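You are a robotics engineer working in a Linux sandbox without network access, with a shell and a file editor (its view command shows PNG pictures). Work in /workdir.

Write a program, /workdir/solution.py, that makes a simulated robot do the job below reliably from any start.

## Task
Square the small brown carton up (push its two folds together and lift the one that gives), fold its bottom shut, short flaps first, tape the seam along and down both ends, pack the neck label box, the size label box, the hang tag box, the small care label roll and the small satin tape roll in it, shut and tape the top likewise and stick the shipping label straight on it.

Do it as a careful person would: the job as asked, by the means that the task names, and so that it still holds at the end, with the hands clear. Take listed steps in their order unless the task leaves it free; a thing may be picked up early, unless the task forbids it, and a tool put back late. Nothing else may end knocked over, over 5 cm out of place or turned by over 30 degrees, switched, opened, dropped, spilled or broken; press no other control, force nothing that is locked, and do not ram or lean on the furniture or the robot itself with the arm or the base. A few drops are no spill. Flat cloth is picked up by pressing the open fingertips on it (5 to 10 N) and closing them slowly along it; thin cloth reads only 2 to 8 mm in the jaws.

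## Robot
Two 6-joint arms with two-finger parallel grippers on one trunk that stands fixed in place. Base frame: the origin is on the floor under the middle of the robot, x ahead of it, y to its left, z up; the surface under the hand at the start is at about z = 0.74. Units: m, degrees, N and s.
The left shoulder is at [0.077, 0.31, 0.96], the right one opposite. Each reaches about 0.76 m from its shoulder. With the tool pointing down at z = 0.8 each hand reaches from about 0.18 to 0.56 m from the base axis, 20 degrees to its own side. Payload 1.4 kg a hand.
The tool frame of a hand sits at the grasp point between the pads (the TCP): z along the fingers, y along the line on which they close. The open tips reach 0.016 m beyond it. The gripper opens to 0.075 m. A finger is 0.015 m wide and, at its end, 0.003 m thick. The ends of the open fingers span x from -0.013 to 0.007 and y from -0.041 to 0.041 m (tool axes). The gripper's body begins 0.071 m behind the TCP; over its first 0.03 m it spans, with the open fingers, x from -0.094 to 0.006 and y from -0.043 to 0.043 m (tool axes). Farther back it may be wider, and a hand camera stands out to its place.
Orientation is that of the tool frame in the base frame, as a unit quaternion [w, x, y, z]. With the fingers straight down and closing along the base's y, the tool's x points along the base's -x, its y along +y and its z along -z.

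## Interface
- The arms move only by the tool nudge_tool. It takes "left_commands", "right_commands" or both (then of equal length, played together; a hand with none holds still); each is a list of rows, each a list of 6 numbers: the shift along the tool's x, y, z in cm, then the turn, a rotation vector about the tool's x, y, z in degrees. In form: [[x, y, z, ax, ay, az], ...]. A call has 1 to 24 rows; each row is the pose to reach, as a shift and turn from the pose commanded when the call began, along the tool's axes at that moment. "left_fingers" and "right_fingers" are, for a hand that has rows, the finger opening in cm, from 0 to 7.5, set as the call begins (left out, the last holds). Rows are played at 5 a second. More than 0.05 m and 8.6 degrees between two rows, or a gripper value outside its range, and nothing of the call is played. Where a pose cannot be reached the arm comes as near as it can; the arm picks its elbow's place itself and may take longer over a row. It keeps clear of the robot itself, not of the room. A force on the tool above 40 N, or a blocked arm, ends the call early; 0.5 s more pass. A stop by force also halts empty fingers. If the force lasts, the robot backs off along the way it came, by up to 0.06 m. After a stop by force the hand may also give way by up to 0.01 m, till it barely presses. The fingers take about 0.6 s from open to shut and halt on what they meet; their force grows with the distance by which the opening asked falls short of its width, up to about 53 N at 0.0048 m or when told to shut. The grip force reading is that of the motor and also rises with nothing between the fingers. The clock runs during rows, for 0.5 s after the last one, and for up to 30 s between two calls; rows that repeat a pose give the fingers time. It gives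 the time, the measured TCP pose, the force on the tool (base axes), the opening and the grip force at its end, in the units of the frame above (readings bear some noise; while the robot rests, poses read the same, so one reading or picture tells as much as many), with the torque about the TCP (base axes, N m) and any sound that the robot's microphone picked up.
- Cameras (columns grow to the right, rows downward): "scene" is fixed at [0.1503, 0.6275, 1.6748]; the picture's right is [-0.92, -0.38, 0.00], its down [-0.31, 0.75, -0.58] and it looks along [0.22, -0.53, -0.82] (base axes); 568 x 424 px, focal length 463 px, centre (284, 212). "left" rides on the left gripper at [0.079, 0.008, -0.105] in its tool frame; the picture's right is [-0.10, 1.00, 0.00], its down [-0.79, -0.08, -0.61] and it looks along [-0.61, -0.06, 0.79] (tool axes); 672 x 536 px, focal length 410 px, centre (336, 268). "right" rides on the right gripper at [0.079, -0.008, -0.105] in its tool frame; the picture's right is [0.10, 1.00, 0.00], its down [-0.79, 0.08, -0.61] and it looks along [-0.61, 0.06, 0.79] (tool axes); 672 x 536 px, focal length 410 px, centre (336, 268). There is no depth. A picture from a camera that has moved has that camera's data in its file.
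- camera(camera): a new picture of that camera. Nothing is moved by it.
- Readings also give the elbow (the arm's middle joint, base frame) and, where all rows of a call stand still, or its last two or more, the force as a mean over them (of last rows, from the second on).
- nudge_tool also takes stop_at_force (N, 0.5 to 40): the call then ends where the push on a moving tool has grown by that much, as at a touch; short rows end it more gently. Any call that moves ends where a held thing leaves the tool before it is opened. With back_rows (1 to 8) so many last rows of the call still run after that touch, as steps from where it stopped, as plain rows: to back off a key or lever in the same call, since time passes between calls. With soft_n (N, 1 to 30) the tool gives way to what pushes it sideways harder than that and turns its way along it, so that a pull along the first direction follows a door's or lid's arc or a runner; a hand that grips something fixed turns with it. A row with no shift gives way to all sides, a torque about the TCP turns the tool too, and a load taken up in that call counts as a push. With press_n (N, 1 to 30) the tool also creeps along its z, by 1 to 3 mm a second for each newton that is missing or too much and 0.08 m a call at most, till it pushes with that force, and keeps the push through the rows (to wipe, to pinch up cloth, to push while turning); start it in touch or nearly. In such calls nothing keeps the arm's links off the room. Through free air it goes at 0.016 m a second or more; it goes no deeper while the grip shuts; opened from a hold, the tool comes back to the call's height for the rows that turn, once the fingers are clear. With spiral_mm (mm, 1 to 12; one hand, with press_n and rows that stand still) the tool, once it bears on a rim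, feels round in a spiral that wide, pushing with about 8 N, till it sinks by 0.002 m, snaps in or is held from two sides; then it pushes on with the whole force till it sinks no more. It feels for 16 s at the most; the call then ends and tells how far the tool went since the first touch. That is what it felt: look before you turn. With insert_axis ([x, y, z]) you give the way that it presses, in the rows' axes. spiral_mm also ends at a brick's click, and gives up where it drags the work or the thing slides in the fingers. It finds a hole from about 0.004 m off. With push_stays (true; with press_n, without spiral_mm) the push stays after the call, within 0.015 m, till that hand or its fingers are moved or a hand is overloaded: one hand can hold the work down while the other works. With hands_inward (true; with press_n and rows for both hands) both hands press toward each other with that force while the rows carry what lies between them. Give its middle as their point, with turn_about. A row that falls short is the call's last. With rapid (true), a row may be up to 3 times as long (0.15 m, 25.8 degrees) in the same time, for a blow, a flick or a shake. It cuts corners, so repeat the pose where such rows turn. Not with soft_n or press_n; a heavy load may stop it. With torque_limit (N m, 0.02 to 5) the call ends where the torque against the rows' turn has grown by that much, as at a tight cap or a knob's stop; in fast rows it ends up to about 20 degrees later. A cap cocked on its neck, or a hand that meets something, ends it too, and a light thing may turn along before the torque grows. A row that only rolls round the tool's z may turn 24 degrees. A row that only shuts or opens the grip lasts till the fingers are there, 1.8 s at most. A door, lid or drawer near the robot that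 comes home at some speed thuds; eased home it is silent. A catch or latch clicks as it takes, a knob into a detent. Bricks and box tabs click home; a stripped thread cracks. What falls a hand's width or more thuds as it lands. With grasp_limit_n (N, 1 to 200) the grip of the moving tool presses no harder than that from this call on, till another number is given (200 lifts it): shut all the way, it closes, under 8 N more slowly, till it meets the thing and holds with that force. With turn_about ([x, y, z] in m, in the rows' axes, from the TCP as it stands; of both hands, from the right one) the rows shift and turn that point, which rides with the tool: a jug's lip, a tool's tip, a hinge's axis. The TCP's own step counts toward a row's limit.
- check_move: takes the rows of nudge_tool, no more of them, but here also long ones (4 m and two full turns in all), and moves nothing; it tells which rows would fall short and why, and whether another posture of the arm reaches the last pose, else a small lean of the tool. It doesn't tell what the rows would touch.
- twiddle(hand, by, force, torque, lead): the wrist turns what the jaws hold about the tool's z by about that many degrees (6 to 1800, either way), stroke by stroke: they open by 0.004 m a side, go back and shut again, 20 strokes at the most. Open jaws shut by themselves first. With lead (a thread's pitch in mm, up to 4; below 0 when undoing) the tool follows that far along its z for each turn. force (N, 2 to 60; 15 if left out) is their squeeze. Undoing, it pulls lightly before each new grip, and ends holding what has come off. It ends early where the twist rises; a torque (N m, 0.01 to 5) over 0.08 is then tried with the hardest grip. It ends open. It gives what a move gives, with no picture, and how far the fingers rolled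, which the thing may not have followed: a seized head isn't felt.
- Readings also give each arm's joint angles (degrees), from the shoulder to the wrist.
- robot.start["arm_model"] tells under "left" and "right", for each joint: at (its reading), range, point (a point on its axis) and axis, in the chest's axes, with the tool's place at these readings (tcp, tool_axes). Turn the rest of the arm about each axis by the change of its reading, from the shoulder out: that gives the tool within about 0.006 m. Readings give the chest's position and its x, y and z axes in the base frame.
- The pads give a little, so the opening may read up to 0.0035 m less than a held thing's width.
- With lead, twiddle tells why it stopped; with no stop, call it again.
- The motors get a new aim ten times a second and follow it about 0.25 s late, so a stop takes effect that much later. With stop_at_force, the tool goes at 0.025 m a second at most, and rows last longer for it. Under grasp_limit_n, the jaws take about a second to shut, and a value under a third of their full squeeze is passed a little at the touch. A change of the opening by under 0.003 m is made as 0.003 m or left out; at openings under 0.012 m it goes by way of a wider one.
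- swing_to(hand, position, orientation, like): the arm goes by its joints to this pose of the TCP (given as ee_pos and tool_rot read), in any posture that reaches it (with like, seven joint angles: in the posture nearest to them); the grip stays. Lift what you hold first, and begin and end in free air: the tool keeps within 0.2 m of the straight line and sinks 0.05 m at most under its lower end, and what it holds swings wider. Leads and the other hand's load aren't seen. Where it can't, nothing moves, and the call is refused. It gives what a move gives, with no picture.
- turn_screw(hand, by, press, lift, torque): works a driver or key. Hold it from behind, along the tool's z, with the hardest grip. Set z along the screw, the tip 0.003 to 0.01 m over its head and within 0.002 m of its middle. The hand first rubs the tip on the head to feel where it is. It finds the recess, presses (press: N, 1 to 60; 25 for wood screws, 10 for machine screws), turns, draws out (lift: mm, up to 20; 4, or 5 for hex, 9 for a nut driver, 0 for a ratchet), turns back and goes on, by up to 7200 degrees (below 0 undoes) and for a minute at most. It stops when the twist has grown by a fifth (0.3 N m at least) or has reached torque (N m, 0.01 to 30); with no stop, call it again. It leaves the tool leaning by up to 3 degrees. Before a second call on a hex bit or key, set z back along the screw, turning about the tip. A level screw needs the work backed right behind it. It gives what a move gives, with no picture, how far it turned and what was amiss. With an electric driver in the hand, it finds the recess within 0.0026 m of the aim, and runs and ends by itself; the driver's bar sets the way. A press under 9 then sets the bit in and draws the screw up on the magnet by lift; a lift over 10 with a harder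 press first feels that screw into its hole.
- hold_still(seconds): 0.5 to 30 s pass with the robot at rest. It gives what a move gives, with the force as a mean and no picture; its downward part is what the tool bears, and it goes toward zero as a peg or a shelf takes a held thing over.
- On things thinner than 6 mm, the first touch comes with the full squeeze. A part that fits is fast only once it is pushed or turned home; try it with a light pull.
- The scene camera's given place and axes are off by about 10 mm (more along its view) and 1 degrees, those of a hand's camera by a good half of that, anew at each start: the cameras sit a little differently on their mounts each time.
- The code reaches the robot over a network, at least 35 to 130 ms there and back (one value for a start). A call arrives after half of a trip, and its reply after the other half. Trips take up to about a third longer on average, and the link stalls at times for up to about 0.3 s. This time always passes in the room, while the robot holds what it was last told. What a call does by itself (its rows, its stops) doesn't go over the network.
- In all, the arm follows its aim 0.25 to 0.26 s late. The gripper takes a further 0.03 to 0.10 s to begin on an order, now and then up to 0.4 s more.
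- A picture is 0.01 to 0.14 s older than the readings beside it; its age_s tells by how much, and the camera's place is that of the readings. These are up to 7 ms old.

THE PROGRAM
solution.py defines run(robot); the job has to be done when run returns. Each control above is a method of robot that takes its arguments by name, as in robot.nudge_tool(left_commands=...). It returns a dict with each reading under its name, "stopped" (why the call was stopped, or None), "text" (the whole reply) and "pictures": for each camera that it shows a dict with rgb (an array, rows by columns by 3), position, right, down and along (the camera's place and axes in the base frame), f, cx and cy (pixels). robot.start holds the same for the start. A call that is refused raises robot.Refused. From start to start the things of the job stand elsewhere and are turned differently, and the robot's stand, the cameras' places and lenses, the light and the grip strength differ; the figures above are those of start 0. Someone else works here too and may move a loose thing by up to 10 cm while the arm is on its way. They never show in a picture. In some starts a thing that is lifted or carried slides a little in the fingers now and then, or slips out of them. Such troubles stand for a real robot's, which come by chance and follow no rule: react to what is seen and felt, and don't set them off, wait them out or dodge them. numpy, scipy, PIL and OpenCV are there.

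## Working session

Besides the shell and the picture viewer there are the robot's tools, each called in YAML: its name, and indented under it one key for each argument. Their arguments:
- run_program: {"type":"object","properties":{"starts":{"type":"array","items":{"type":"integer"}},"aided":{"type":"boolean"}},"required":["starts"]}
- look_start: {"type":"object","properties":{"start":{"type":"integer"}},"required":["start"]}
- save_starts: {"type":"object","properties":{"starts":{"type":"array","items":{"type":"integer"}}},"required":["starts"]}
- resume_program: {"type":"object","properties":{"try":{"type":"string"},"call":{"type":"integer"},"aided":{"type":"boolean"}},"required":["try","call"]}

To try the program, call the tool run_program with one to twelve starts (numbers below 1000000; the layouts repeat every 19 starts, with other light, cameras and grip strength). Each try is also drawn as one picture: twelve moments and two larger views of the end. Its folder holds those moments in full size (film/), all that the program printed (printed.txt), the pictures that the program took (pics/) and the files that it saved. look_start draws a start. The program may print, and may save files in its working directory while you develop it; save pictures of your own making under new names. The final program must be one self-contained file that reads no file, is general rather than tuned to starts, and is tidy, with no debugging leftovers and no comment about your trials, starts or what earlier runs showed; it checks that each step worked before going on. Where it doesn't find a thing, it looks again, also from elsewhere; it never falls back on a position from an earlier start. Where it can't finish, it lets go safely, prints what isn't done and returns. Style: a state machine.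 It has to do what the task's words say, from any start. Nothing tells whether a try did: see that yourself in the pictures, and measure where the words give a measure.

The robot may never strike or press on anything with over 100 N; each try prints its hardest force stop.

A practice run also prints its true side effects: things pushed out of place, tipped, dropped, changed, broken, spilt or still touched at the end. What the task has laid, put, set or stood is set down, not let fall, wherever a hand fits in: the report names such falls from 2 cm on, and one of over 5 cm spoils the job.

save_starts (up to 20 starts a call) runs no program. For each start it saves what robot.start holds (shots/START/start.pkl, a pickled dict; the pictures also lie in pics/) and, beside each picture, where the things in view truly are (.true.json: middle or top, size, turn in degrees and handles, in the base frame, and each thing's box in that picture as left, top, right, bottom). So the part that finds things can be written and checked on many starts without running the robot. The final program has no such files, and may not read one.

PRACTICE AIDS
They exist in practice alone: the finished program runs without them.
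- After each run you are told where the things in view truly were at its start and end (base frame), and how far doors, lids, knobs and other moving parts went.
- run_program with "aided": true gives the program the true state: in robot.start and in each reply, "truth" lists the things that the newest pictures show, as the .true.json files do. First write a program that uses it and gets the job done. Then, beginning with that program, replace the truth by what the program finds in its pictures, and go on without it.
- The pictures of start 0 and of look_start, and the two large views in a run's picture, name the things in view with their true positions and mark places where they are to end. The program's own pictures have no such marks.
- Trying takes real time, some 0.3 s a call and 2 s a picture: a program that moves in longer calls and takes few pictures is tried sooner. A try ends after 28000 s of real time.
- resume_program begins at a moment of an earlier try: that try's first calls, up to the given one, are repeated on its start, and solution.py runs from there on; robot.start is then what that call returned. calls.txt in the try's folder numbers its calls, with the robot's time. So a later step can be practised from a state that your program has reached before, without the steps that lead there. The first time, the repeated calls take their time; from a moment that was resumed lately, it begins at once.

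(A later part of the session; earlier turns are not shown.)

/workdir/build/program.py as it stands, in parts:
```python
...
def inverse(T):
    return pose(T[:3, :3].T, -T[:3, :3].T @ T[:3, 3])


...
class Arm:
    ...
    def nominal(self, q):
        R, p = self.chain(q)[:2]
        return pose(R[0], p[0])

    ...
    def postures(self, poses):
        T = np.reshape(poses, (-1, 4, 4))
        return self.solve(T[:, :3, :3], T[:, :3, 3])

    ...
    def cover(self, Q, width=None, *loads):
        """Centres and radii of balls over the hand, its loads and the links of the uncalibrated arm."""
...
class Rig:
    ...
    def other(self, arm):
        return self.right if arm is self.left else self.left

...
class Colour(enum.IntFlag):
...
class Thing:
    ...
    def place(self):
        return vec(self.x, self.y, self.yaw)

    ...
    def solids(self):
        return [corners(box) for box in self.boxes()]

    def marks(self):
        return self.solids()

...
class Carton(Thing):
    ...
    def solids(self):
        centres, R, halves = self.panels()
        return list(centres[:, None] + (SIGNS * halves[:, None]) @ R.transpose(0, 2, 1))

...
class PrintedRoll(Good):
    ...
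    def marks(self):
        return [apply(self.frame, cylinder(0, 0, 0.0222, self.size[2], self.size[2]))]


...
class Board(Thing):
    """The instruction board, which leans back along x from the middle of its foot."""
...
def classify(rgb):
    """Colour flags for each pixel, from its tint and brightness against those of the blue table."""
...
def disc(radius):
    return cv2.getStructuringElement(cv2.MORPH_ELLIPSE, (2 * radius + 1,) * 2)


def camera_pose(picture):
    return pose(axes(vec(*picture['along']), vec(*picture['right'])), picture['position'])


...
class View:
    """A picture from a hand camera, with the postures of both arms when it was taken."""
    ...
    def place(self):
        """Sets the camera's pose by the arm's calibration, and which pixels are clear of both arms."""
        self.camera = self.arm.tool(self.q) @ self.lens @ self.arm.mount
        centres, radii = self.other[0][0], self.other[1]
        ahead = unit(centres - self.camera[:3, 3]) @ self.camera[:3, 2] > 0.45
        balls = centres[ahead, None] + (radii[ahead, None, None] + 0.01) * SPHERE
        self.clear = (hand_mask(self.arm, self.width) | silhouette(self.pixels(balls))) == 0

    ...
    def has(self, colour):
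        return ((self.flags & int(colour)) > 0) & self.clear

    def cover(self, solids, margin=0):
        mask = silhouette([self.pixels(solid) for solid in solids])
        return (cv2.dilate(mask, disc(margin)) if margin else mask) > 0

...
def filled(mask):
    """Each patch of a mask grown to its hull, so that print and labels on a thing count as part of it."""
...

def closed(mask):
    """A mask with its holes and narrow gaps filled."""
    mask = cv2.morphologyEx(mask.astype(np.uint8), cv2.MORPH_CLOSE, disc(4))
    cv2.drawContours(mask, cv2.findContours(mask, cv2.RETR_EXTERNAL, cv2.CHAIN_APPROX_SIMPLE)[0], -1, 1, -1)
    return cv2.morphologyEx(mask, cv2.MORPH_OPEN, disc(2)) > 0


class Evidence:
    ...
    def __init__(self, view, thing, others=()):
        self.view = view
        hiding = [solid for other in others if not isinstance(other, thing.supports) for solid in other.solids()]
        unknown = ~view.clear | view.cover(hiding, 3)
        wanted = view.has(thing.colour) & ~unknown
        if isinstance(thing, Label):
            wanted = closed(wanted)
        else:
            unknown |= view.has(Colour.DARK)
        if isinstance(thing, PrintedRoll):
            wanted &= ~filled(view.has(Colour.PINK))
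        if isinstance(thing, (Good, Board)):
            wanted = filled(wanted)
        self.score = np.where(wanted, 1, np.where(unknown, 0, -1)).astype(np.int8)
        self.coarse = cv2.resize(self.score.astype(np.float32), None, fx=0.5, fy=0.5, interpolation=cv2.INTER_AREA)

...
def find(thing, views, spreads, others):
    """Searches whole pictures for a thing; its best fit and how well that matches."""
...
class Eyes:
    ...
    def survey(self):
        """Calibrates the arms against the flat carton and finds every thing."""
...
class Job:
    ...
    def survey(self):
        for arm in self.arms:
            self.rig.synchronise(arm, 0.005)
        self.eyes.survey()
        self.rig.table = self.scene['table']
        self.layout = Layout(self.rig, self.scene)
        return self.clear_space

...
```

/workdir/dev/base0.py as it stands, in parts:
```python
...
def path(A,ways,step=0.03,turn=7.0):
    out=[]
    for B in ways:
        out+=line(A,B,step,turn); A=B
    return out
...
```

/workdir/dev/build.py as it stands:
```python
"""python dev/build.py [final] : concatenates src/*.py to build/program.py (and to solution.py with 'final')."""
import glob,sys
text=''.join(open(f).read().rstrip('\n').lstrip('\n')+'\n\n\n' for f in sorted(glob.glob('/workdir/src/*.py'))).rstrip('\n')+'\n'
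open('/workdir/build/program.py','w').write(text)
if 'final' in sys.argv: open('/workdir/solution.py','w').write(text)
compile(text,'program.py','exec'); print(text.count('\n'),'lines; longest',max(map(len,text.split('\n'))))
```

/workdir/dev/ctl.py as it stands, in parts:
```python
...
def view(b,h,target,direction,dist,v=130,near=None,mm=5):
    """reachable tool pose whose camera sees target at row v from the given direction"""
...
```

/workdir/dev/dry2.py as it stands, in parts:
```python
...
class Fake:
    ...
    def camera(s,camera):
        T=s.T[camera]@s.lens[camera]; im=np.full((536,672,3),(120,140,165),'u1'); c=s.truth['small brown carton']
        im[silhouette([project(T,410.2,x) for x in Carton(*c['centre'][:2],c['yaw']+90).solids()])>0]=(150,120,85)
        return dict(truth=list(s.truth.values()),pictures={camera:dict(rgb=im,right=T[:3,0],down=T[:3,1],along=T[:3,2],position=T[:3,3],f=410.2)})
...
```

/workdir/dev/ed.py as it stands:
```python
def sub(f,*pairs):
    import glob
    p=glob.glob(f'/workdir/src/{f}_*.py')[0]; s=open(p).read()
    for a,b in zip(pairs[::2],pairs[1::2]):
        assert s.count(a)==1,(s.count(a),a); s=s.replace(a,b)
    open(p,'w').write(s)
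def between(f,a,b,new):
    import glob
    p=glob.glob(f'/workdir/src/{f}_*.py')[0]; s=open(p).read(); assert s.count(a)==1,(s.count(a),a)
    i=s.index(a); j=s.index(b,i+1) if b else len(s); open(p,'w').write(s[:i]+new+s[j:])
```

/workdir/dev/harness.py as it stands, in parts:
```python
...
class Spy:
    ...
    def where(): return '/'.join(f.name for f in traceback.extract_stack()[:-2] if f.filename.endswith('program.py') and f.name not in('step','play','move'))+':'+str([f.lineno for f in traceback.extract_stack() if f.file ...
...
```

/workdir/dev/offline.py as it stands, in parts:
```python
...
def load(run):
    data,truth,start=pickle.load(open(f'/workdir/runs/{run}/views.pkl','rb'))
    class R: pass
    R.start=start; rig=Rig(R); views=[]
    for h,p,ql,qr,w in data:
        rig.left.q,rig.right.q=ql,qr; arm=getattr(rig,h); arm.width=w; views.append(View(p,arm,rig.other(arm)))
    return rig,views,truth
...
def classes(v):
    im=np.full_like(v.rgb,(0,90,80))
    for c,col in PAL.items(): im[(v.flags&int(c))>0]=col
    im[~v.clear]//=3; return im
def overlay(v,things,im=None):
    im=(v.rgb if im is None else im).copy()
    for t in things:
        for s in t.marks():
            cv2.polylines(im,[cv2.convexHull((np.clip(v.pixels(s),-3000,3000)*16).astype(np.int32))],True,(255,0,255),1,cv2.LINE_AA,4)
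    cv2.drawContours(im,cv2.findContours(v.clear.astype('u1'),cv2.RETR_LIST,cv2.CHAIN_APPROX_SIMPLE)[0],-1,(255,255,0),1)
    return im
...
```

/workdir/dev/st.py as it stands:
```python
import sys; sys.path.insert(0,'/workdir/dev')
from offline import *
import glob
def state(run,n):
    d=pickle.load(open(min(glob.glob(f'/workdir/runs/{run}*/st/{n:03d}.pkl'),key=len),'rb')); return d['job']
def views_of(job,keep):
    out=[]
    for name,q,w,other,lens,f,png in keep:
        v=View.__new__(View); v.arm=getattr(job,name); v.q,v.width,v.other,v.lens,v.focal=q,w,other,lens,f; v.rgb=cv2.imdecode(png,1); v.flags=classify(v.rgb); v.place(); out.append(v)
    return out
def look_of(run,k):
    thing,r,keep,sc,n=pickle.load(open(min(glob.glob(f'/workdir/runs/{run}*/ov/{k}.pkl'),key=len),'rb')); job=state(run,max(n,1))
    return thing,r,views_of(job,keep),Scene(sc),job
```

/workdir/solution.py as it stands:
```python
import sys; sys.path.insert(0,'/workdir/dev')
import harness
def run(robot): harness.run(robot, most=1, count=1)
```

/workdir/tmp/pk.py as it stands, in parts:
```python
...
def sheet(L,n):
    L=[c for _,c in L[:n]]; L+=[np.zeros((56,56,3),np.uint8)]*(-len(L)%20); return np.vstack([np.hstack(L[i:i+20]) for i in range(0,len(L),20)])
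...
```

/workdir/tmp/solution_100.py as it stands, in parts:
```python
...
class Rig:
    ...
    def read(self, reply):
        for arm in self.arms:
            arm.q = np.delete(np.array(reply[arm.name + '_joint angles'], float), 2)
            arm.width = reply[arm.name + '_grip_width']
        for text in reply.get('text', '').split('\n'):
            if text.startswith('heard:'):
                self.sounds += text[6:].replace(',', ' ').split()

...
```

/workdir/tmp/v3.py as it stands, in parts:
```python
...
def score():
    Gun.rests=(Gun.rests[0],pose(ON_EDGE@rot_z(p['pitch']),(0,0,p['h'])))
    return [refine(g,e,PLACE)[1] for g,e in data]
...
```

View /workdir/tmp/m.png

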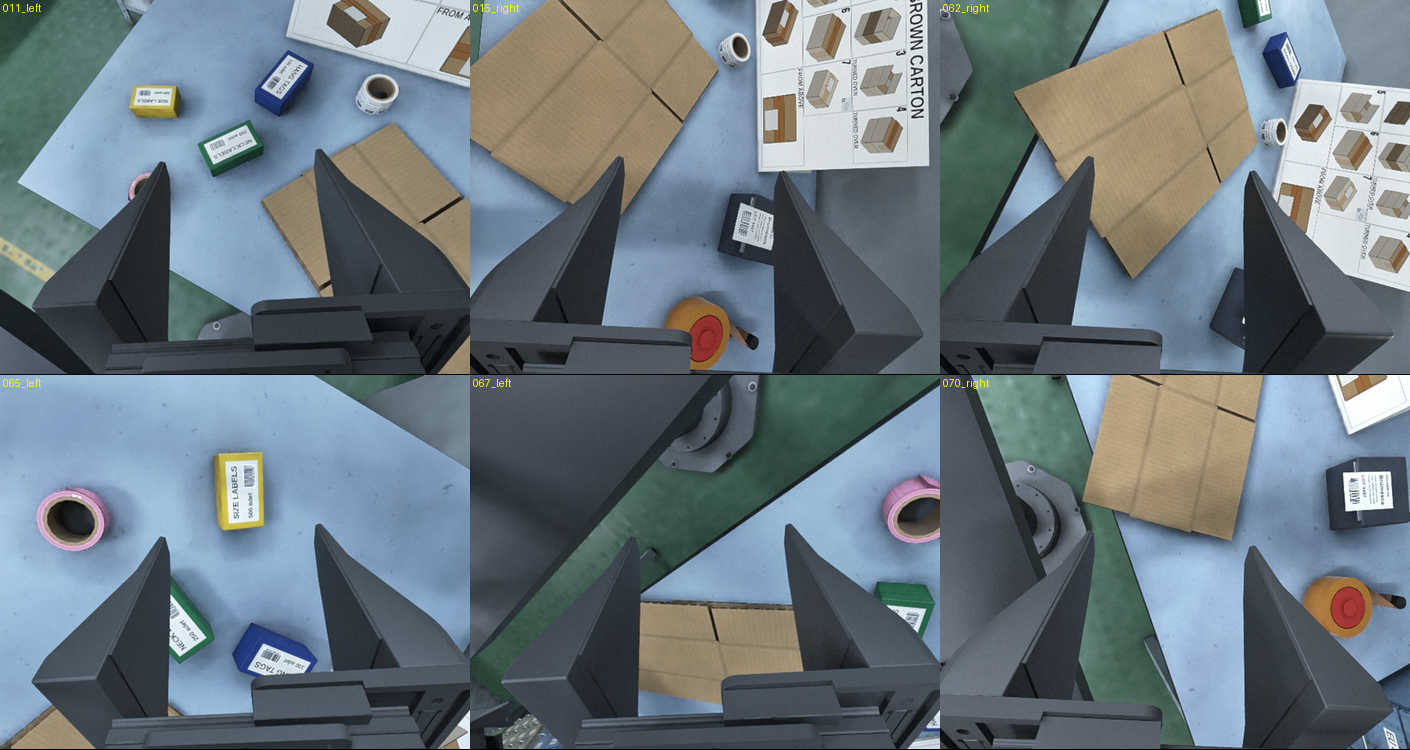

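```bash
cd /workdir; grep -n "class Board" -A32 src/e_models.py; grep -n "class Scene" -A40 src/e_models.py; sed -n 110,200p src/g_fitting.py; cp runs/101_start127/ov/0.jpg tmp/m.jpg; grep -h "board (" runs/09[0-9]_start*/log.txt | cut -c1-80 | awk '{print $4}' | sort | uniq -c
```

```text
288:class Board(Thing):
289-    """The instruction board, which leans back along x from the middle of its foot."""
290-    name, colour, other_colours, period = 'board', Colour.WHITE, ~Colour.WHITE, 360
291-
292-    def marks(self):
293-        return [corners(self.slab(0.003))]
294-
295-    def boxes(self):
296-        return [self.slab(0.15)]
297-
298-    def turns(self, point):
299-        return azimuth(point) + np.arange(-40, 41, 20)
300-
301-    def slab(self, thickness):
302-        return block((0, -0.213, 0), (thickness, 0.213, 0.341), self.frame @ pose(rot(EY, 29.7), ZERO))
303-
304-
305-@dataclass(frozen=True)
306-class Table(Thing):
307-    """The table top, with x toward its back. Its boxes are the walls and furniture that may stand round it."""
308-    name, colour = 'table', Colour.TABLE
309-
310-    def boxes(self):
311-        return [block(low, high, self.frame) for low, high in (
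312-            ((0.38, -0.9, -0.1), (0.7, 0.9, 1)), ((-0.06, -0.9, -0.1), (0.38, -0.61, 1)),
313-            ((-0.06, 0.61, -0.1), (0.38, 0.9, 1)))]
314-
315-    def solids(self):
316-        return []
317-
318-    def margin(self, points):
319-        """How far inside the table's edge each point lies."""
320-        local = (points[..., :2] - (self.x, self.y)) @ rot_z(self.yaw)[:2, :2]
324:class Scene(dict):
325-    """The things on the table by name, as they were last seen or left."""
326-
327-    def note(self, thing):
328-        self[thing.name] = thing
329-        return thing
330-
331-    def others(self, *things):
332-        return [other for other in self.values() if all(other.name != thing.name for thing in things)]
333-
334-    def boxes(self, *without):
335-        return [box for other in self.others(*without) for box in other.boxes()]
        x = x - np.linalg.solve(information + np.eye(len(x)), J.T @ (weights * r) + x)
    return x, information


def varied(thing, spreads, x):
    return replace(thing, **{key: getattr(thing, key) + spread * float(v)
                             for (key, spread), v in zip(spreads.items(), x)})


def search(thing, evidence, spreads):
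    """The nearby state of a thing that covers most of its colour and least else, and that cover."""
    def cost(x):
        solids = varied(thing, spreads, x).marks()
        return -sum(item.overlap(solids) for item in evidence) / size + 0.01 * x @ x

    size = 1 + sum(item.view.cover(thing.marks()).sum() for item in evidence) / 4
    count = len(spreads)
    simplex = np.vstack([np.zeros(count), np.eye(count)]) - 0.3
    result = minimize(cost, simplex[0], method='Nelder-Mead',
                      options={'initial_simplex': simplex, 'xatol': 0.04, 'fatol': 0.004, 'maxfev': 50 * count})
    return varied(thing, spreads, result.x), -result.fun * size


def refine(thing, evidence, spreads, start=None):
    """Fits a thing's outline to the edges; also the share of the outline that then lies on an edge."""
    def misses(x):
        points = varied(thing, spreads, x).points()
        slips = 1.5 * x[len(spreads):].reshape(-1, 2)
        return np.concatenate([found.misses(item.view.pixels(points) + slip)
                               for item, found, slip in zip(evidence, edges, slips)])

    x = np.r_[[(getattr(start or thing, key) - getattr(thing, key)) / spread for key, spread in spreads.items()],
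              np.zeros(2 * len(evidence))]
    for reach, scale in STAGES:
        solids = varied(thing, spreads, x).marks()
        edges = [item.edges(solids, item.view.camera, reach + 2) for item in evidence]
        x = adjust(misses, x, scale)[0]
    ranges = [math.dist(item.view.camera[:3, 3], thing.at(0, 0, 0)) for item in evidence]
    tolerance = np.repeat(np.maximum(2, 0.7 / np.array(ranges)), [len(found.first) for found in edges])
    matched = (np.abs(misses(x)) < tolerance).sum()
    return varied(thing, spreads, x), matched / (8 + sum(found.testable for found in edges))


def fit(thing, views, spreads, others=()):
    """The state of a thing as the views show it, and how well it then matches them (0 to 1)."""
    def matters(other, view):
        nearer = math.dist(other.at(0, 0, 0), view.camera[:3, 3]) < math.dist(thing.at(0, 0, 0), view.camera[:3, 3])
        return nearer or (other.colour | other.other_colours) & thing.colour

    evidence = [Evidence(view, thing, [other for other in others if matters(other, view)]) for view in views]
    return refine(thing, evidence, spreads, search(thing, evidence, spreads)[0])


# --------------------------------------------------------------------------------------------- calibration

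ARM_SPREADS = np.r_[1, 1, 1.5, 3.5, 3.5, 3.5, [0.01] * 3, [0.6] * 3, [0.006] * 3, [0.7] * 3]
SIGHTING_SPREADS = vec(0.03, 0.03, 0.03, 6, 6, 6)
SIGHTING_NOISE = vec(0.0006, 0.0006, 0.0006, 0.12, 0.12, 0.12)
TIP_CORNER = vec(0.005, 0.0025, 0.017)


def nudge(x):
    return pose(turned(x[3:6]), x[:3])


def sighting(view, carton, roughly):
    """The camera's pose in the frame of the flat carton, with the weights of its six errors, or None."""
    evidence = Evidence(view, carton)
    if roughly:
        carton = search(carton, [evidence], {'x': 0.04, 'y': 0.04, 'yaw': 6})[0]
    solids, points, x = carton.solids(), carton.points(), np.zeros(6)

    def misses(y):
        return edges.misses(project(view.camera @ nudge(y * SIGHTING_SPREADS), view.focal, points))

    for reach, scale in STAGES:
        edges = evidence.edges(solids, view.camera @ nudge(x * SIGHTING_SPREADS), reach)
        x, information = adjust(misses, x, scale)
    if (np.abs(misses(x)) < 1.5).sum() < max(50, 0.65 * edges.testable):
        return None
    spread = np.linalg.inv(information + 1e-3 * np.eye(6)) * np.outer(SIGHTING_SPREADS, SIGHTING_SPREADS)
    weights = np.linalg.cholesky(np.linalg.inv(spread + np.diag(SIGHTING_NOISE ** 2))).T
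    return view, inverse(carton.frame) @ view.camera @ nudge(x * SIGHTING_SPREADS), weights


def fingertip_pixels(arm, views):
    """Where the open fingertips are in the picture: they stay grey while table and carton pass behind."""
    tint = np.mean([np.abs(view.rgb[..., 0].astype(np.float32) - view.rgb[..., 2]) for view in views], 0)
    tint, found = cv2.GaussianBlur(tint, (0, 0), 1.0), []
    for side in (1, -1):
        corner = (TIP_CORNER + EY * views[0].width / 2) * (1, side, 1)
      1 q0.39
      2 q0.48
      1 q0.56
      1 q0.59
      1 q0.62
      1 q0.63
      1 q0.64
      1 q0.67
      1 q0.68
      1 q0.71
      2 q0.75
      2 q0.76
      1 q0.77
      2 q0.82
      1 q0.86
      2 q0.87
      2 q0.88
      5 q0.89
      4 q0.90
      3 q0.92
      2 q0.93
      3 q0.95
      4 q0.96
      2 q0.97
```

View /workdir/tmp/m.jpg

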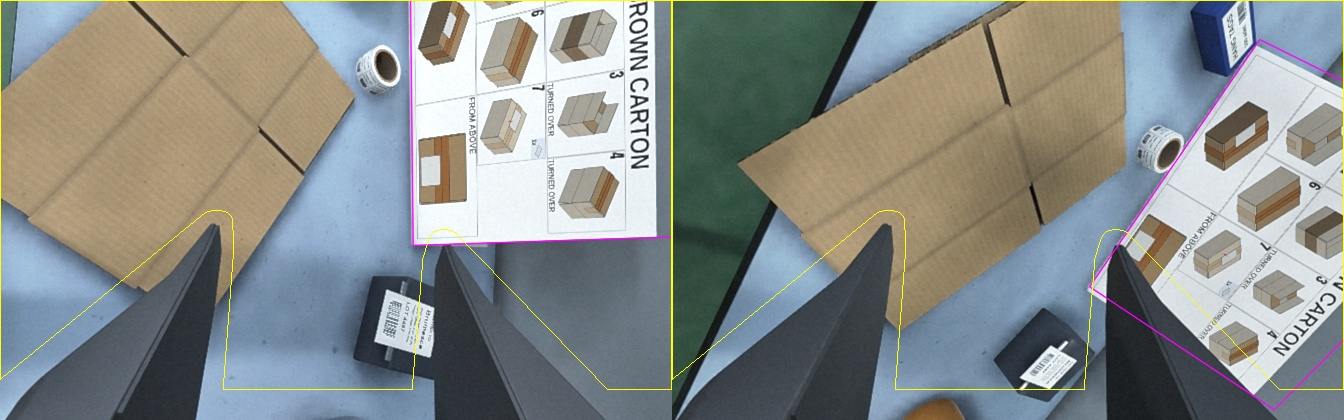

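```bash
cd /workdir; cat > tmp/s127.py <<'EOF'
import sys,os,json; sys.path.insert(0,'/workdir/dev')
from st import *
job=state('101_start127',1); keep=pickle.load(open('runs/101_start127/survey.pkl','rb')); views=views_of(job,keep)
def pics(r): return [f for f in sorted(glob.glob(f'runs/{r}/pics/*.png')) if not os.path.basename(f).startswith('000')]
a,b=pics('100_start127'),pics('101_start127')
print(len(views),len(b))
out=[]
for v,fa,fb in zip(views,a,b):
    ja,jb=(json.load(open(f[:-3]+'json')) for f in (fa,fb))
    Ta,Tb=camera_pose(ja),camera_pose(jb); d=inverse(Tb)@Ta
    print(os.path.basename(fa),os.path.basename(fb),np.linalg.norm(d[:3,3]).round(4),end='; ')
    if np.linalg.norm(d[:3,3])<.02:
        v.rgb=cv2.imread(fa)[...,::-1].copy(); v.flags=classify(v.rgb); v.camera=v.camera@d; out.append(v)
print(len(out))
sc=job.scene
board,q=find(Board(0,0,0),out,{},[sc['carton'],sc['table']]); print(board,q,sc['board'])
for bd in (board,sc['board']):
    others=[bd]+[t for t in sc.values() if t.name not in('board','care label roll')]
    print(find(GOODS[3],out,{},others))
vs=sorted(out,key=lambda v:-(v.cover(board.marks())&v.clear).sum())[:3]
sheet([overlay(v,[board]) for v in vs]+[classes(v) for v in vs],3,.7)
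EOF
python tmp/s127.py
```

```text
22 31
005_left.png 005_left.png 0.0006; 007_left.png 007_left.png 0.0009; 008_right.png 008_right.png 0.0005; 011_left.png 011_left.png 0.0031; 012_right.png 013_left.png 0.4585; 014_left.png 015_left.png 0.1598; 015_right.png 016_right.png 0.1044; 019_left.png 019_left.png 0.2795; 021_left.png 020_right.png 0.245; 024_left.png 024_left.png 0.1422; 026_left.png 026_left.png 0.1422; 029_left.png 028_left.png 0.421; 031_left.png 030_left.png 0.2983; 034_left.png 033_left.png 0.2559; 036_left.png 035_left.png 0.2021; 039_left.png 039_left.png 0.1867; 043_right.png 041_left.png 0.4842; 045_right.png 044_left.png 0.2996; 048_right.png 046_left.png 0.171; 050_right.png 049_left.png 0.2796; 053_right.png 051_left.png 0.3105; 055_right.png 055_right.png 0.3036; 4
Board(x=np.float64(0.9683499392406172), y=np.float64(-0.20481856049515945), yaw=-68.64989539736683) 0.5164835164835165 Board(x=np.float64(0.7676295828311346), y=np.float64(0.07681181787312112), yaw=4.889750863787853)
(PrintedRoll(x=np.float64(0.14968005375282076), y=np.float64(0.5923730233407517), yaw=0.0, base=0.74, edge=0, name='care label roll', size=(0.055, 0.055, 0.032), colour=<Colour.CARD: 4>, round=True), np.float64(0.125))
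(PrintedRoll(x=np.float64(0.7196196018942612), y=np.float64(0.010500393771582659), yaw=0.0, base=0.74, edge=0, name='care label roll', size=(0.055, 0.055, 0.032), colour=<Colour.CARD: 4>, round=True), np.float64(0.16))
```

View /workdir/tmp/m.png

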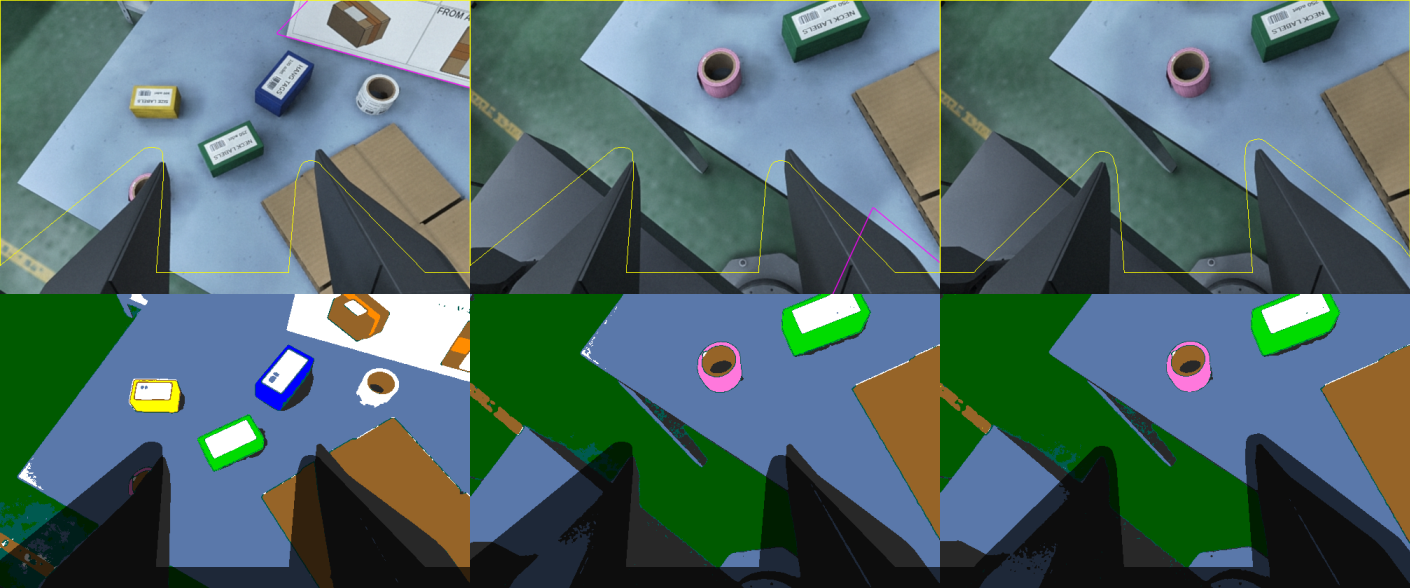

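```bash
cd /workdir; cat > tmp/s127.py <<'EOF'
import sys,os,json; sys.path.insert(0,'/workdir/dev')
from st import *
from scipy.optimize import least_squares
job=state('101_start127',1); keep=pickle.load(open('runs/101_start127/survey.pkl','rb')); old=views_of(job,keep)
files=[f for f in sorted(glob.glob('runs/100_start127/pics/*.png')) if not os.path.basename(f).startswith('000')][:45]
views=[]
for f in files:
    j=json.load(open(f[:-3]+'json')); C=camera_pose(j); arm=getattr(job,f.split('_')[-1][:-4]); ref=next(v for v in old if v.arm is arm)
    T=C@inverse(ref.lens); Q,room=arm.postures(T[None]); q0=np.reshape(Q,(-1,6))[0]
    r=least_squares(lambda q:(arm.nominal(q)-T)[:3].ravel(),q0)
    v=View.__new__(View); v.arm,v.q,v.width,v.lens,v.focal=arm,r.x,.0749,ref.lens,j['f']; v.other=(ref.other[0]-EZ*9,ref.other[1]); v.name=os.path.basename(f)
    v.rgb=cv2.imread(f)[...,::-1].copy(); v.flags=classify(v.rgb); v.place(); views.append(v); print(v.name[:5],'%.0e'%r.cost,end=' ')
pickle.dump(views,open('tmp/v127.pkl','wb'))
sc=job.scene; print()
for n in (22,23,24):
    out=views[:n]
    board,q=find(Board(0,0,0),out,{},[sc['carton'],sc['table']]); print(out[-1].name,board,q)
    others=[board]+[t for t in sc.values() if t.name not in('board','care label roll')]
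    print(find(GOODS[3],out,{},others))
vs=sorted(out,key=lambda v:-(v.cover(board.marks())&v.clear).sum())[:3]
sheet([overlay(v,[board]) for v in vs]+[classes(v) for v in vs],3,.7)
EOF
python tmp/s127.py
```

```text
005_l 2e-15 007_l 2e-15 008_r 4e-24 011_l 5e-14 012_r 7e-26 014_l 2e-25 015_r 5e-25 019_l 6e-14 021_l 6e-14 024_l 1e-14 026_l 7e-28 029_l 6e-27 031_l 3e-27 034_l 3e-14 036_l 1e-14 039_l 8e-15 043_r 1e-24 045_r 2e-25 048_r 6e-25 050_r 4e-26 053_r 7e-25 055_r 2e-24 058_r 9e-25 060_r 1e-25 062_r 1e-25 065_l 9e-28 067_l 2e-25 070_r 5e-26 072_l 1e-26 075_l 3e-26 077_r 3e-26 080_l 6e-26 082_r 4e-25 086_r 4e-26 088_r 2e-14 090_r 2e-14 093_l 9e-25 095_r 3e-26 097_l 3e-27 100_l 7e-27 102_r 7e-26 104_r 2e-13 112_l 2e-25 113_r 2e-24 115_r 1e-24 
055_right.png Board(x=np.float64(0.7114040377577106), y=np.float64(0.03687330665816428), yaw=25.11555082531485) 0.22131147540983606
(PrintedRoll(x=np.float64(0.3052015491093318), y=np.float64(-0.03726746803402564), yaw=0.0, base=0.74, edge=0, name='care label roll', size=(0.055, 0.055, 0.032), colour=<Colour.CARD: 4>, round=True), np.float64(0.2631578947368421))
058_right.png Board(x=np.float64(0.7114040377577106), y=np.float64(0.03687330665816428), yaw=25.11555082531485) 0.22131147540983606
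(PrintedRoll(x=np.float64(0.3052015491093318), y=np.float64(-0.03726746803402564), yaw=0.0, base=0.74, edge=0, name='care label roll', size=(0.055, 0.055, 0.032), colour=<Colour.CARD: 4>, round=True), np.float64(0.2631578947368421))
060_right.png Board(x=np.float64(0.7643818774934543), y=np.float64(0.0779654162518026), yaw=5.046850168853272) 0.47393364928909953
(PrintedRoll(x=np.float64(0.6842634620966164), y=np.float64(0.09460594366129783), yaw=0.0, base=0.74, edge=0, name='care label roll', size=(0.055, 0.055, 0.032), colour=<Colour.CARD: 4>, round=True), np.float64(0.85))
```

View /workdir/tmp/m.png

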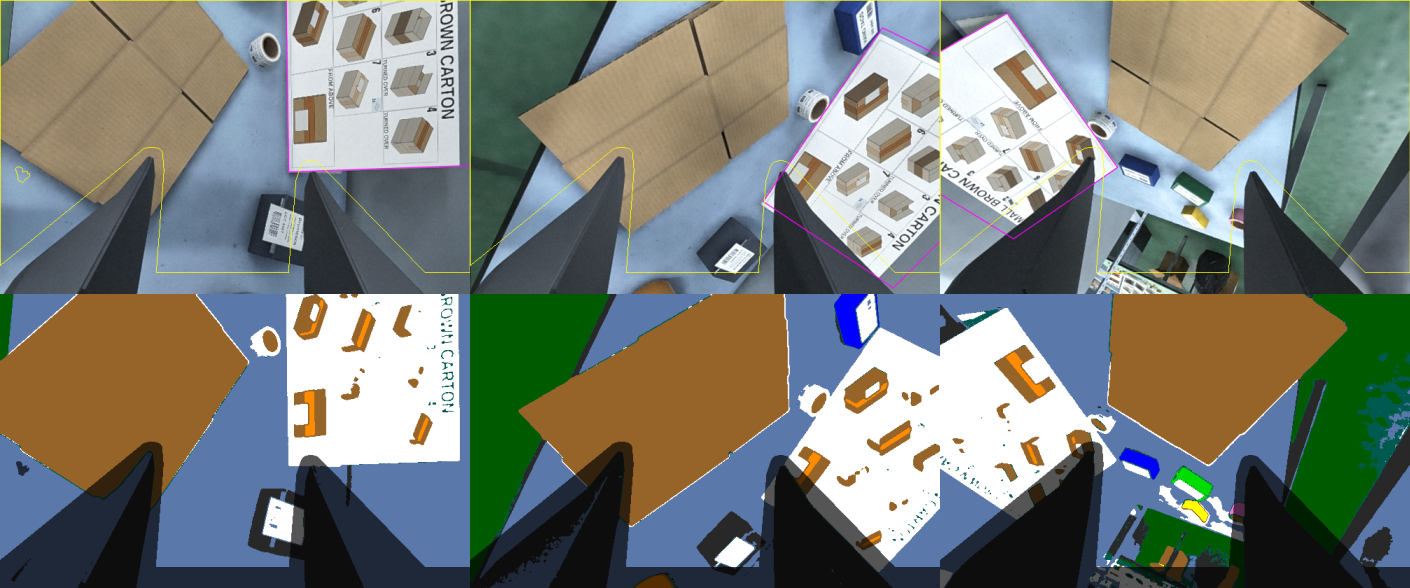

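```bash
cd /workdir; ls runs/09[0-9]_start*/survey.pkl | wc -l; cat > tmp/bd.py <<'EOF'
import sys,os,json; sys.path.insert(0,'/workdir/dev')
from st import *
import program as P
E0=P.Evidence
def make(rad):
    class E(E0):
        def __init__(s,view,thing,others=()):
            s.view=view
            hiding=[solid for other in others if not isinstance(other,thing.supports) for solid in other.solids()]
            unknown=~view.clear|view.cover(hiding,3); wanted=view.has(thing.colour)&~unknown
            unknown|=view.has(Colour.DARK)
            solid=closed(wanted); unknown|=solid
            wanted=filled(cv2.morphologyEx(np.uint8(solid),cv2.MORPH_OPEN,disc(rad)))
            s.score=np.where(wanted,1,np.where(unknown,0,-1)).astype(np.int8)
            s.coarse=cv2.resize(s.score.astype(np.float32),None,fx=.5,fy=.5,interpolation=cv2.INTER_AREA)
    return E
def test(tag,views,sc):
    out=[]
    for E in (E0,make(12),make(25)):
        P.Evidence=E; t=time.time(); b,q=find(Board(0,0,0),views,{},[sc['carton'],sc['table']]); out.append('(%4.0f %4.0f %4.0f) q%.2f'%(b.x*1e3,b.y*1e3,b.yaw,q))
    print(tag,*out,'%.1fs'%(time.time()-t),flush=True)
part=int(sys.argv[1])
if part==0:
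    job=state('101_start127',1); vs=pickle.load(open('tmp/v127.pkl','rb'))
    for n in (22,23,24,25): test(f'127/{n}',vs[:n],job.scene)
for f in sorted(glob.glob('runs/09[0-9]_start*/survey.pkl'))[part::2]:
    r=f.split('/')[1]
    try: job=state(r,1)
    except Exception: continue
    if 'table' not in job.scene: continue
    test(r,views_of(job,pickle.load(open(f,'rb'))),job.scene)
EOF
(timeout 550 python tmp/bd.py 0 > tmp/bd0.txt 2>&1 &) ; timeout 550 python tmp/bd.py 1 > tmp/bd1.txt 2>&1; sleep 20; cat tmp/bd0.txt tmp/bd1.txt
```

```text
46
127/22 ( 711   37   25) q0.22 ( 764   77    5) q0.42 ( 764   77    5) q0.57 0.6s
127/23 ( 711   37   25) q0.22 ( 764   77    5) q0.42 ( 764   77    5) q0.57 0.7s
127/24 ( 764   78    5) q0.47 ( 768   76    5) q0.57 ( 768   77    5) q0.77 0.7s
127/25 ( 764   78    5) q0.47 ( 768   76    5) q0.57 ( 768   77    5) q0.76 0.7s
091_start1 ( 508 -372  -42) q0.88 ( 509 -372  -42) q0.92 ( 508 -371  -42) q0.94 0.6s
091_start31 ( 604   64   -4) q0.75 ( 604   63   -4) q0.73 ( 604   63   -4) q0.71 0.8s
091_start34 ( 680   83   14) q0.96 ( 680   83   14) q0.96 ( 679   83   14) q0.95 0.6s
091_start36 ( 666   30    6) q0.71 ( 664   28    6) q0.75 ( 664   28    6) q0.73 1.0s
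092_start1 ( 508 -372  -42) q0.90 ( 508 -372  -42) q0.94 ( 508 -371  -42) q0.94 0.7s
092_start25 ( 622  235   -4) q0.92 ( 622  235   -4) q0.91 ( 622  235   -4) q0.88 0.7s
092_start31 ( 604   63   -4) q0.75 ( 604   63   -4) q0.73 ( 604   63   -4) q0.71 0.8s
092_start34 ( 680   83   14) q0.96 ( 680   83   14) q0.96 ( 680   83   14) q0.94 0.7s
092_start36 ( 665   26    6) q0.64 ( 664   27    6) q0.77 ( 664   27    6) q0.75 0.7s
094_start38 ( 744  -84   -0) q0.92 ( 744  -84   -0) q0.92 ( 744  -84   -0) q0.91 0.7s
094_start40 ( 742   83   -6) q0.87 ( 743   84   -6) q0.85 ( 743   84   -6) q0.84 0.7s
094_start42 ( 620   70    0) q0.76 ( 620   70   -0) q0.74 ( 620   70    0) q0.71 0.8s
094_start44 ( 623  232   -4) q0.89 ( 623  232   -4) q0.88 ( 621  230   -4) q0.89 0.6s
094_start46 ( 818  -32    2) q0.48 ( 818  -32    2) q0.49 ( 819  -31    2) q0.77 0.7s
094_start48 ( 652  102   -3) q0.63 ( 652  102   -3) q0.62 ( 652  102   -3) q0.64 0.6s
095_start39 ( 511 -373  -42) q0.97 ( 511 -373  -42) q0.96 ( 511 -373  -42) q0.96 0.6s
095_start45 ( 688   33   -9) q0.90 ( 688   33   -9) q0.89 ( 688   33   -9) q0.90 0.7s
099_start112 ( 662   25    6) q0.68 ( 662   29    6) q0.83 ( 662   28    6) q0.83 0.7s
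099_start121 ( 689   34   -8) q0.77 ( 691   33   -9) q0.74 ( 691   33   -9) q0.73 0.7s
091_start25 ( 622  236   -4) q0.90 ( 622  235   -4) q0.88 ( 622  236   -4) q0.82 0.6s
091_start33 ( 784   93   -2) q0.56 ( 786   98   -2) q0.71 ( 787   99   -2) q0.88 0.6s
091_start35 ( 771   29   -5) q0.89 ( 772   26   -5) q0.75 ( 773   26   -5) q0.76 0.7s
091_start37 ( 626   83    2) q0.93 ( 625   79    2) q0.81 ( 626   81    2) q0.81 0.7s
092_start19 ( 744  -87    0) q0.95 ( 744  -86    0) q0.94 ( 741  -86    0) q0.83 0.7s
092_start26 ( 687   30   -9) q0.89 ( 687   30   -9) q0.90 ( 688   29   -9) q0.84 0.6s
092_start33 ( 784   91   -2) q0.59 ( 786   94   -2) q0.65 ( 787   96   -2) q0.89 0.6s
092_start35 ( 772   26   -5) q0.88 ( 772   26   -5) q0.87 ( 772   26   -5) q0.85 0.7s
092_start37 ( 627   81    2) q0.96 ( 627   81    2) q0.95 ( 627   81    2) q0.95 0.7s
094_start39 ( 511 -373  -42) q0.97 ( 512 -373  -42) q0.96 ( 511 -373  -42) q0.96 0.7s
094_start41 ( 690   15    0) q0.92 ( 690   15    0) q0.91 ( 690   15    0) q0.90 0.7s
094_start43 ( 768 -105   -4) q0.95 ( 768 -105   -4) q0.95 ( 768 -105   -4) q0.95 0.7s
094_start45 ( 688   34   -9) q0.87 ( 688   33   -9) q0.90 ( 688   32   -9) q0.89 0.7s
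094_start47 ( 659  142  -12) q0.96 ( 659  142  -12) q0.95 ( 659  142  -12) q0.95 0.7s
094_start50 ( 605   59   -4) q0.62 ( 605   59   -4) q0.60 ( 605   59   -4) q0.59 1.0s
095_start44 ( 622  232   -4) q0.89 ( 620  230   -4) q0.90 ( 620  230   -4) q0.89 0.6s
095_start46 ( 818  -33    2) q0.48 ( 783  -19  -10) q0.44 ( 818  -30    2) q0.77 0.7s
099_start120 ( 623  231   -5) q0.89 ( 622  231   -5) q0.94 ( 622  232   -5) q0.90 0.6s
099_start122 ( 818  -29    1) q0.67 ( 818  -29    1) q0.66 ( 818  -32    1) q0.65 0.7s
```

```bash
cd /workdir; cat > /tmp/e2.py <<'EOF'
import sys; sys.path.insert(0,'/workdir/dev')
from ed import *
sub('g','''def closed(mask):
    """A mask with its holes and narrow gaps filled."""
''','''def closed(mask, least=2):
    """A mask with its holes and narrow gaps filled, and without those parts whose radius is under least."""
''','''    return cv2.morphologyEx(mask, cv2.MORPH_OPEN, disc(2)) > 0
''','''    return cv2.morphologyEx(mask, cv2.MORPH_OPEN, disc(least)) > 0
''','''        if isinstance(thing, (Good, Board)):
''','''        if isinstance(thing, Board):
            wanted, unknown = closed(wanted, 25), unknown | closed(wanted)
        if isinstance(thing, (Good, Board)):
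''')
EOF
python /tmp/e2.py; python dev/build.py; sed -i 's/for E in (E0,make(12),make(25)):/for E in (E0,make(25)):/' tmp/bd.py; timeout 300 python tmp/bd.py 0 2>&1 | head -30 & python dev/dry3.py 0 13 -q; wait
```

```text
3035 lines; longest 120
127/22 ( 764   77    5) q0.57 ( 764   77    5) q0.57 0.7s
127/23 ( 764   77    5) q0.57 ( 764   77    5) q0.57 0.7s
127/24 ( 768   77    5) q0.77 ( 768   77    5) q0.77 0.7s
127/25 ( 768   77    5) q0.76 ( 768   77    5) q0.76 0.7s
091_start1 ( 508 -371  -42) q0.94 ( 508 -371  -42) q0.94 0.6s
091_start31 ( 604   63   -4) q0.71 ( 604   63   -4) q0.71 0.8s
091_start34 ( 679   83   14) q0.95 ( 679   83   14) q0.95 0.7s
091_start36 ( 664   28    6) q0.73 ( 664   28    6) q0.73 0.9s
092_start1 ( 508 -371  -42) q0.94 ( 508 -371  -42) q0.94 0.7s
092_start25 ( 622  235   -4) q0.88 ( 622  235   -4) q0.88 0.7s
092_start31 ( 604   63   -4) q0.71 ( 604   63   -4) q0.71 0.8s
092_start34 ( 680   83   14) q0.94 ( 680   83   14) q0.94 0.7s
092_start36 ( 664   27    6) q0.75 ( 664   27    6) q0.75 0.7s
094_start38 ( 744  -84   -0) q0.91 ( 744  -84   -0) q0.91 0.7s
094_start40 ( 743   84   -6) q0.84 ( 743   84   -6) q0.84 0.6s
094_start42 ( 620   70    0) q0.71 ( 620   70    0) q0.71 0.7s
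094_start44 ( 621  230   -4) q0.89 ( 621  230   -4) q0.89 0.6s
094_start46 ( 819  -31    2) q0.77 ( 819  -31    2) q0.77 0.7s
094_start48 ( 652  102   -3) q0.64 ( 652  102   -3) q0.64 0.7s
095_start39 ( 511 -373  -42) q0.96 ( 511 -373  -42) q0.96 0.7s
095_start45 ( 688   33   -9) q0.90 ( 688   33   -9) q0.90 0.8s
099_start112 ( 662   28    6) q0.83 ( 662   28    6) q0.83 0.7s
099_start121 ( 691   33   -9) q0.73 ( 691   33   -9) q0.73 0.8s
0 blank [ 0.42  0.01 -3.  ] bottom [ 0.41  0.   43.  ] spit [0.39 0.01 0.  ] top [ 0.43 -0.02 43.  ] gun [  0.551  -0.57  -13.878] -> [ 0.5   -0.55  46.396]
0 time 855 calls 367 pics 97 done 6
13 blank [ 0.42  0.01 -3.  ] bottom [ 0.41  0.   43.  ] spit [0.41 0.01 0.  ] top [ 0.43 -0.02 43.  ] gun [ 0.586 -0.458 12.996] -> [ 0.525 -0.475 55.376]
13 time 813 calls 351 pics 85 done 6
```

```bash
cd /workdir; python dev/build.py final; cp solution.py tmp/solution_102.py; rm -rf tmp/src_102; cp -r src tmp/src_102; diff solution.py tmp/solution_100.py | grep -c '^[<>]'; python -c "import ast;ast.parse(open('solution.py').read())"; head -30 solution.py
```

```text
3035 lines; longest 120
26
"""Erects, tapes, packs and labels a small carton with two light arms.

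The program is a state machine (class Job). Every state looks at the work with a hand camera, acts, and
checks the outcome before it names the next state. Lengths are metres, angles degrees, forces newtons.
All places are in a world frame in which the table top is level at TABLE; both arms are calibrated
into that frame at the start, against the flat carton.
"""
import collections
import contextlib
import enum
import functools
import itertools
import math
from dataclasses import dataclass, replace

import cv2
import numpy as np
from scipy.optimize import least_squares, minimize
from scipy.spatial import KDTree
from scipy.spatial.transform import Rotation

TABLE = 0.74
EX, EY, EZ = np.eye(3)
ZERO = np.zeros(3)
rad, deg = np.radians, np.degrees


class Setback(Exception):
    """A step could not be done or did not work."""
```

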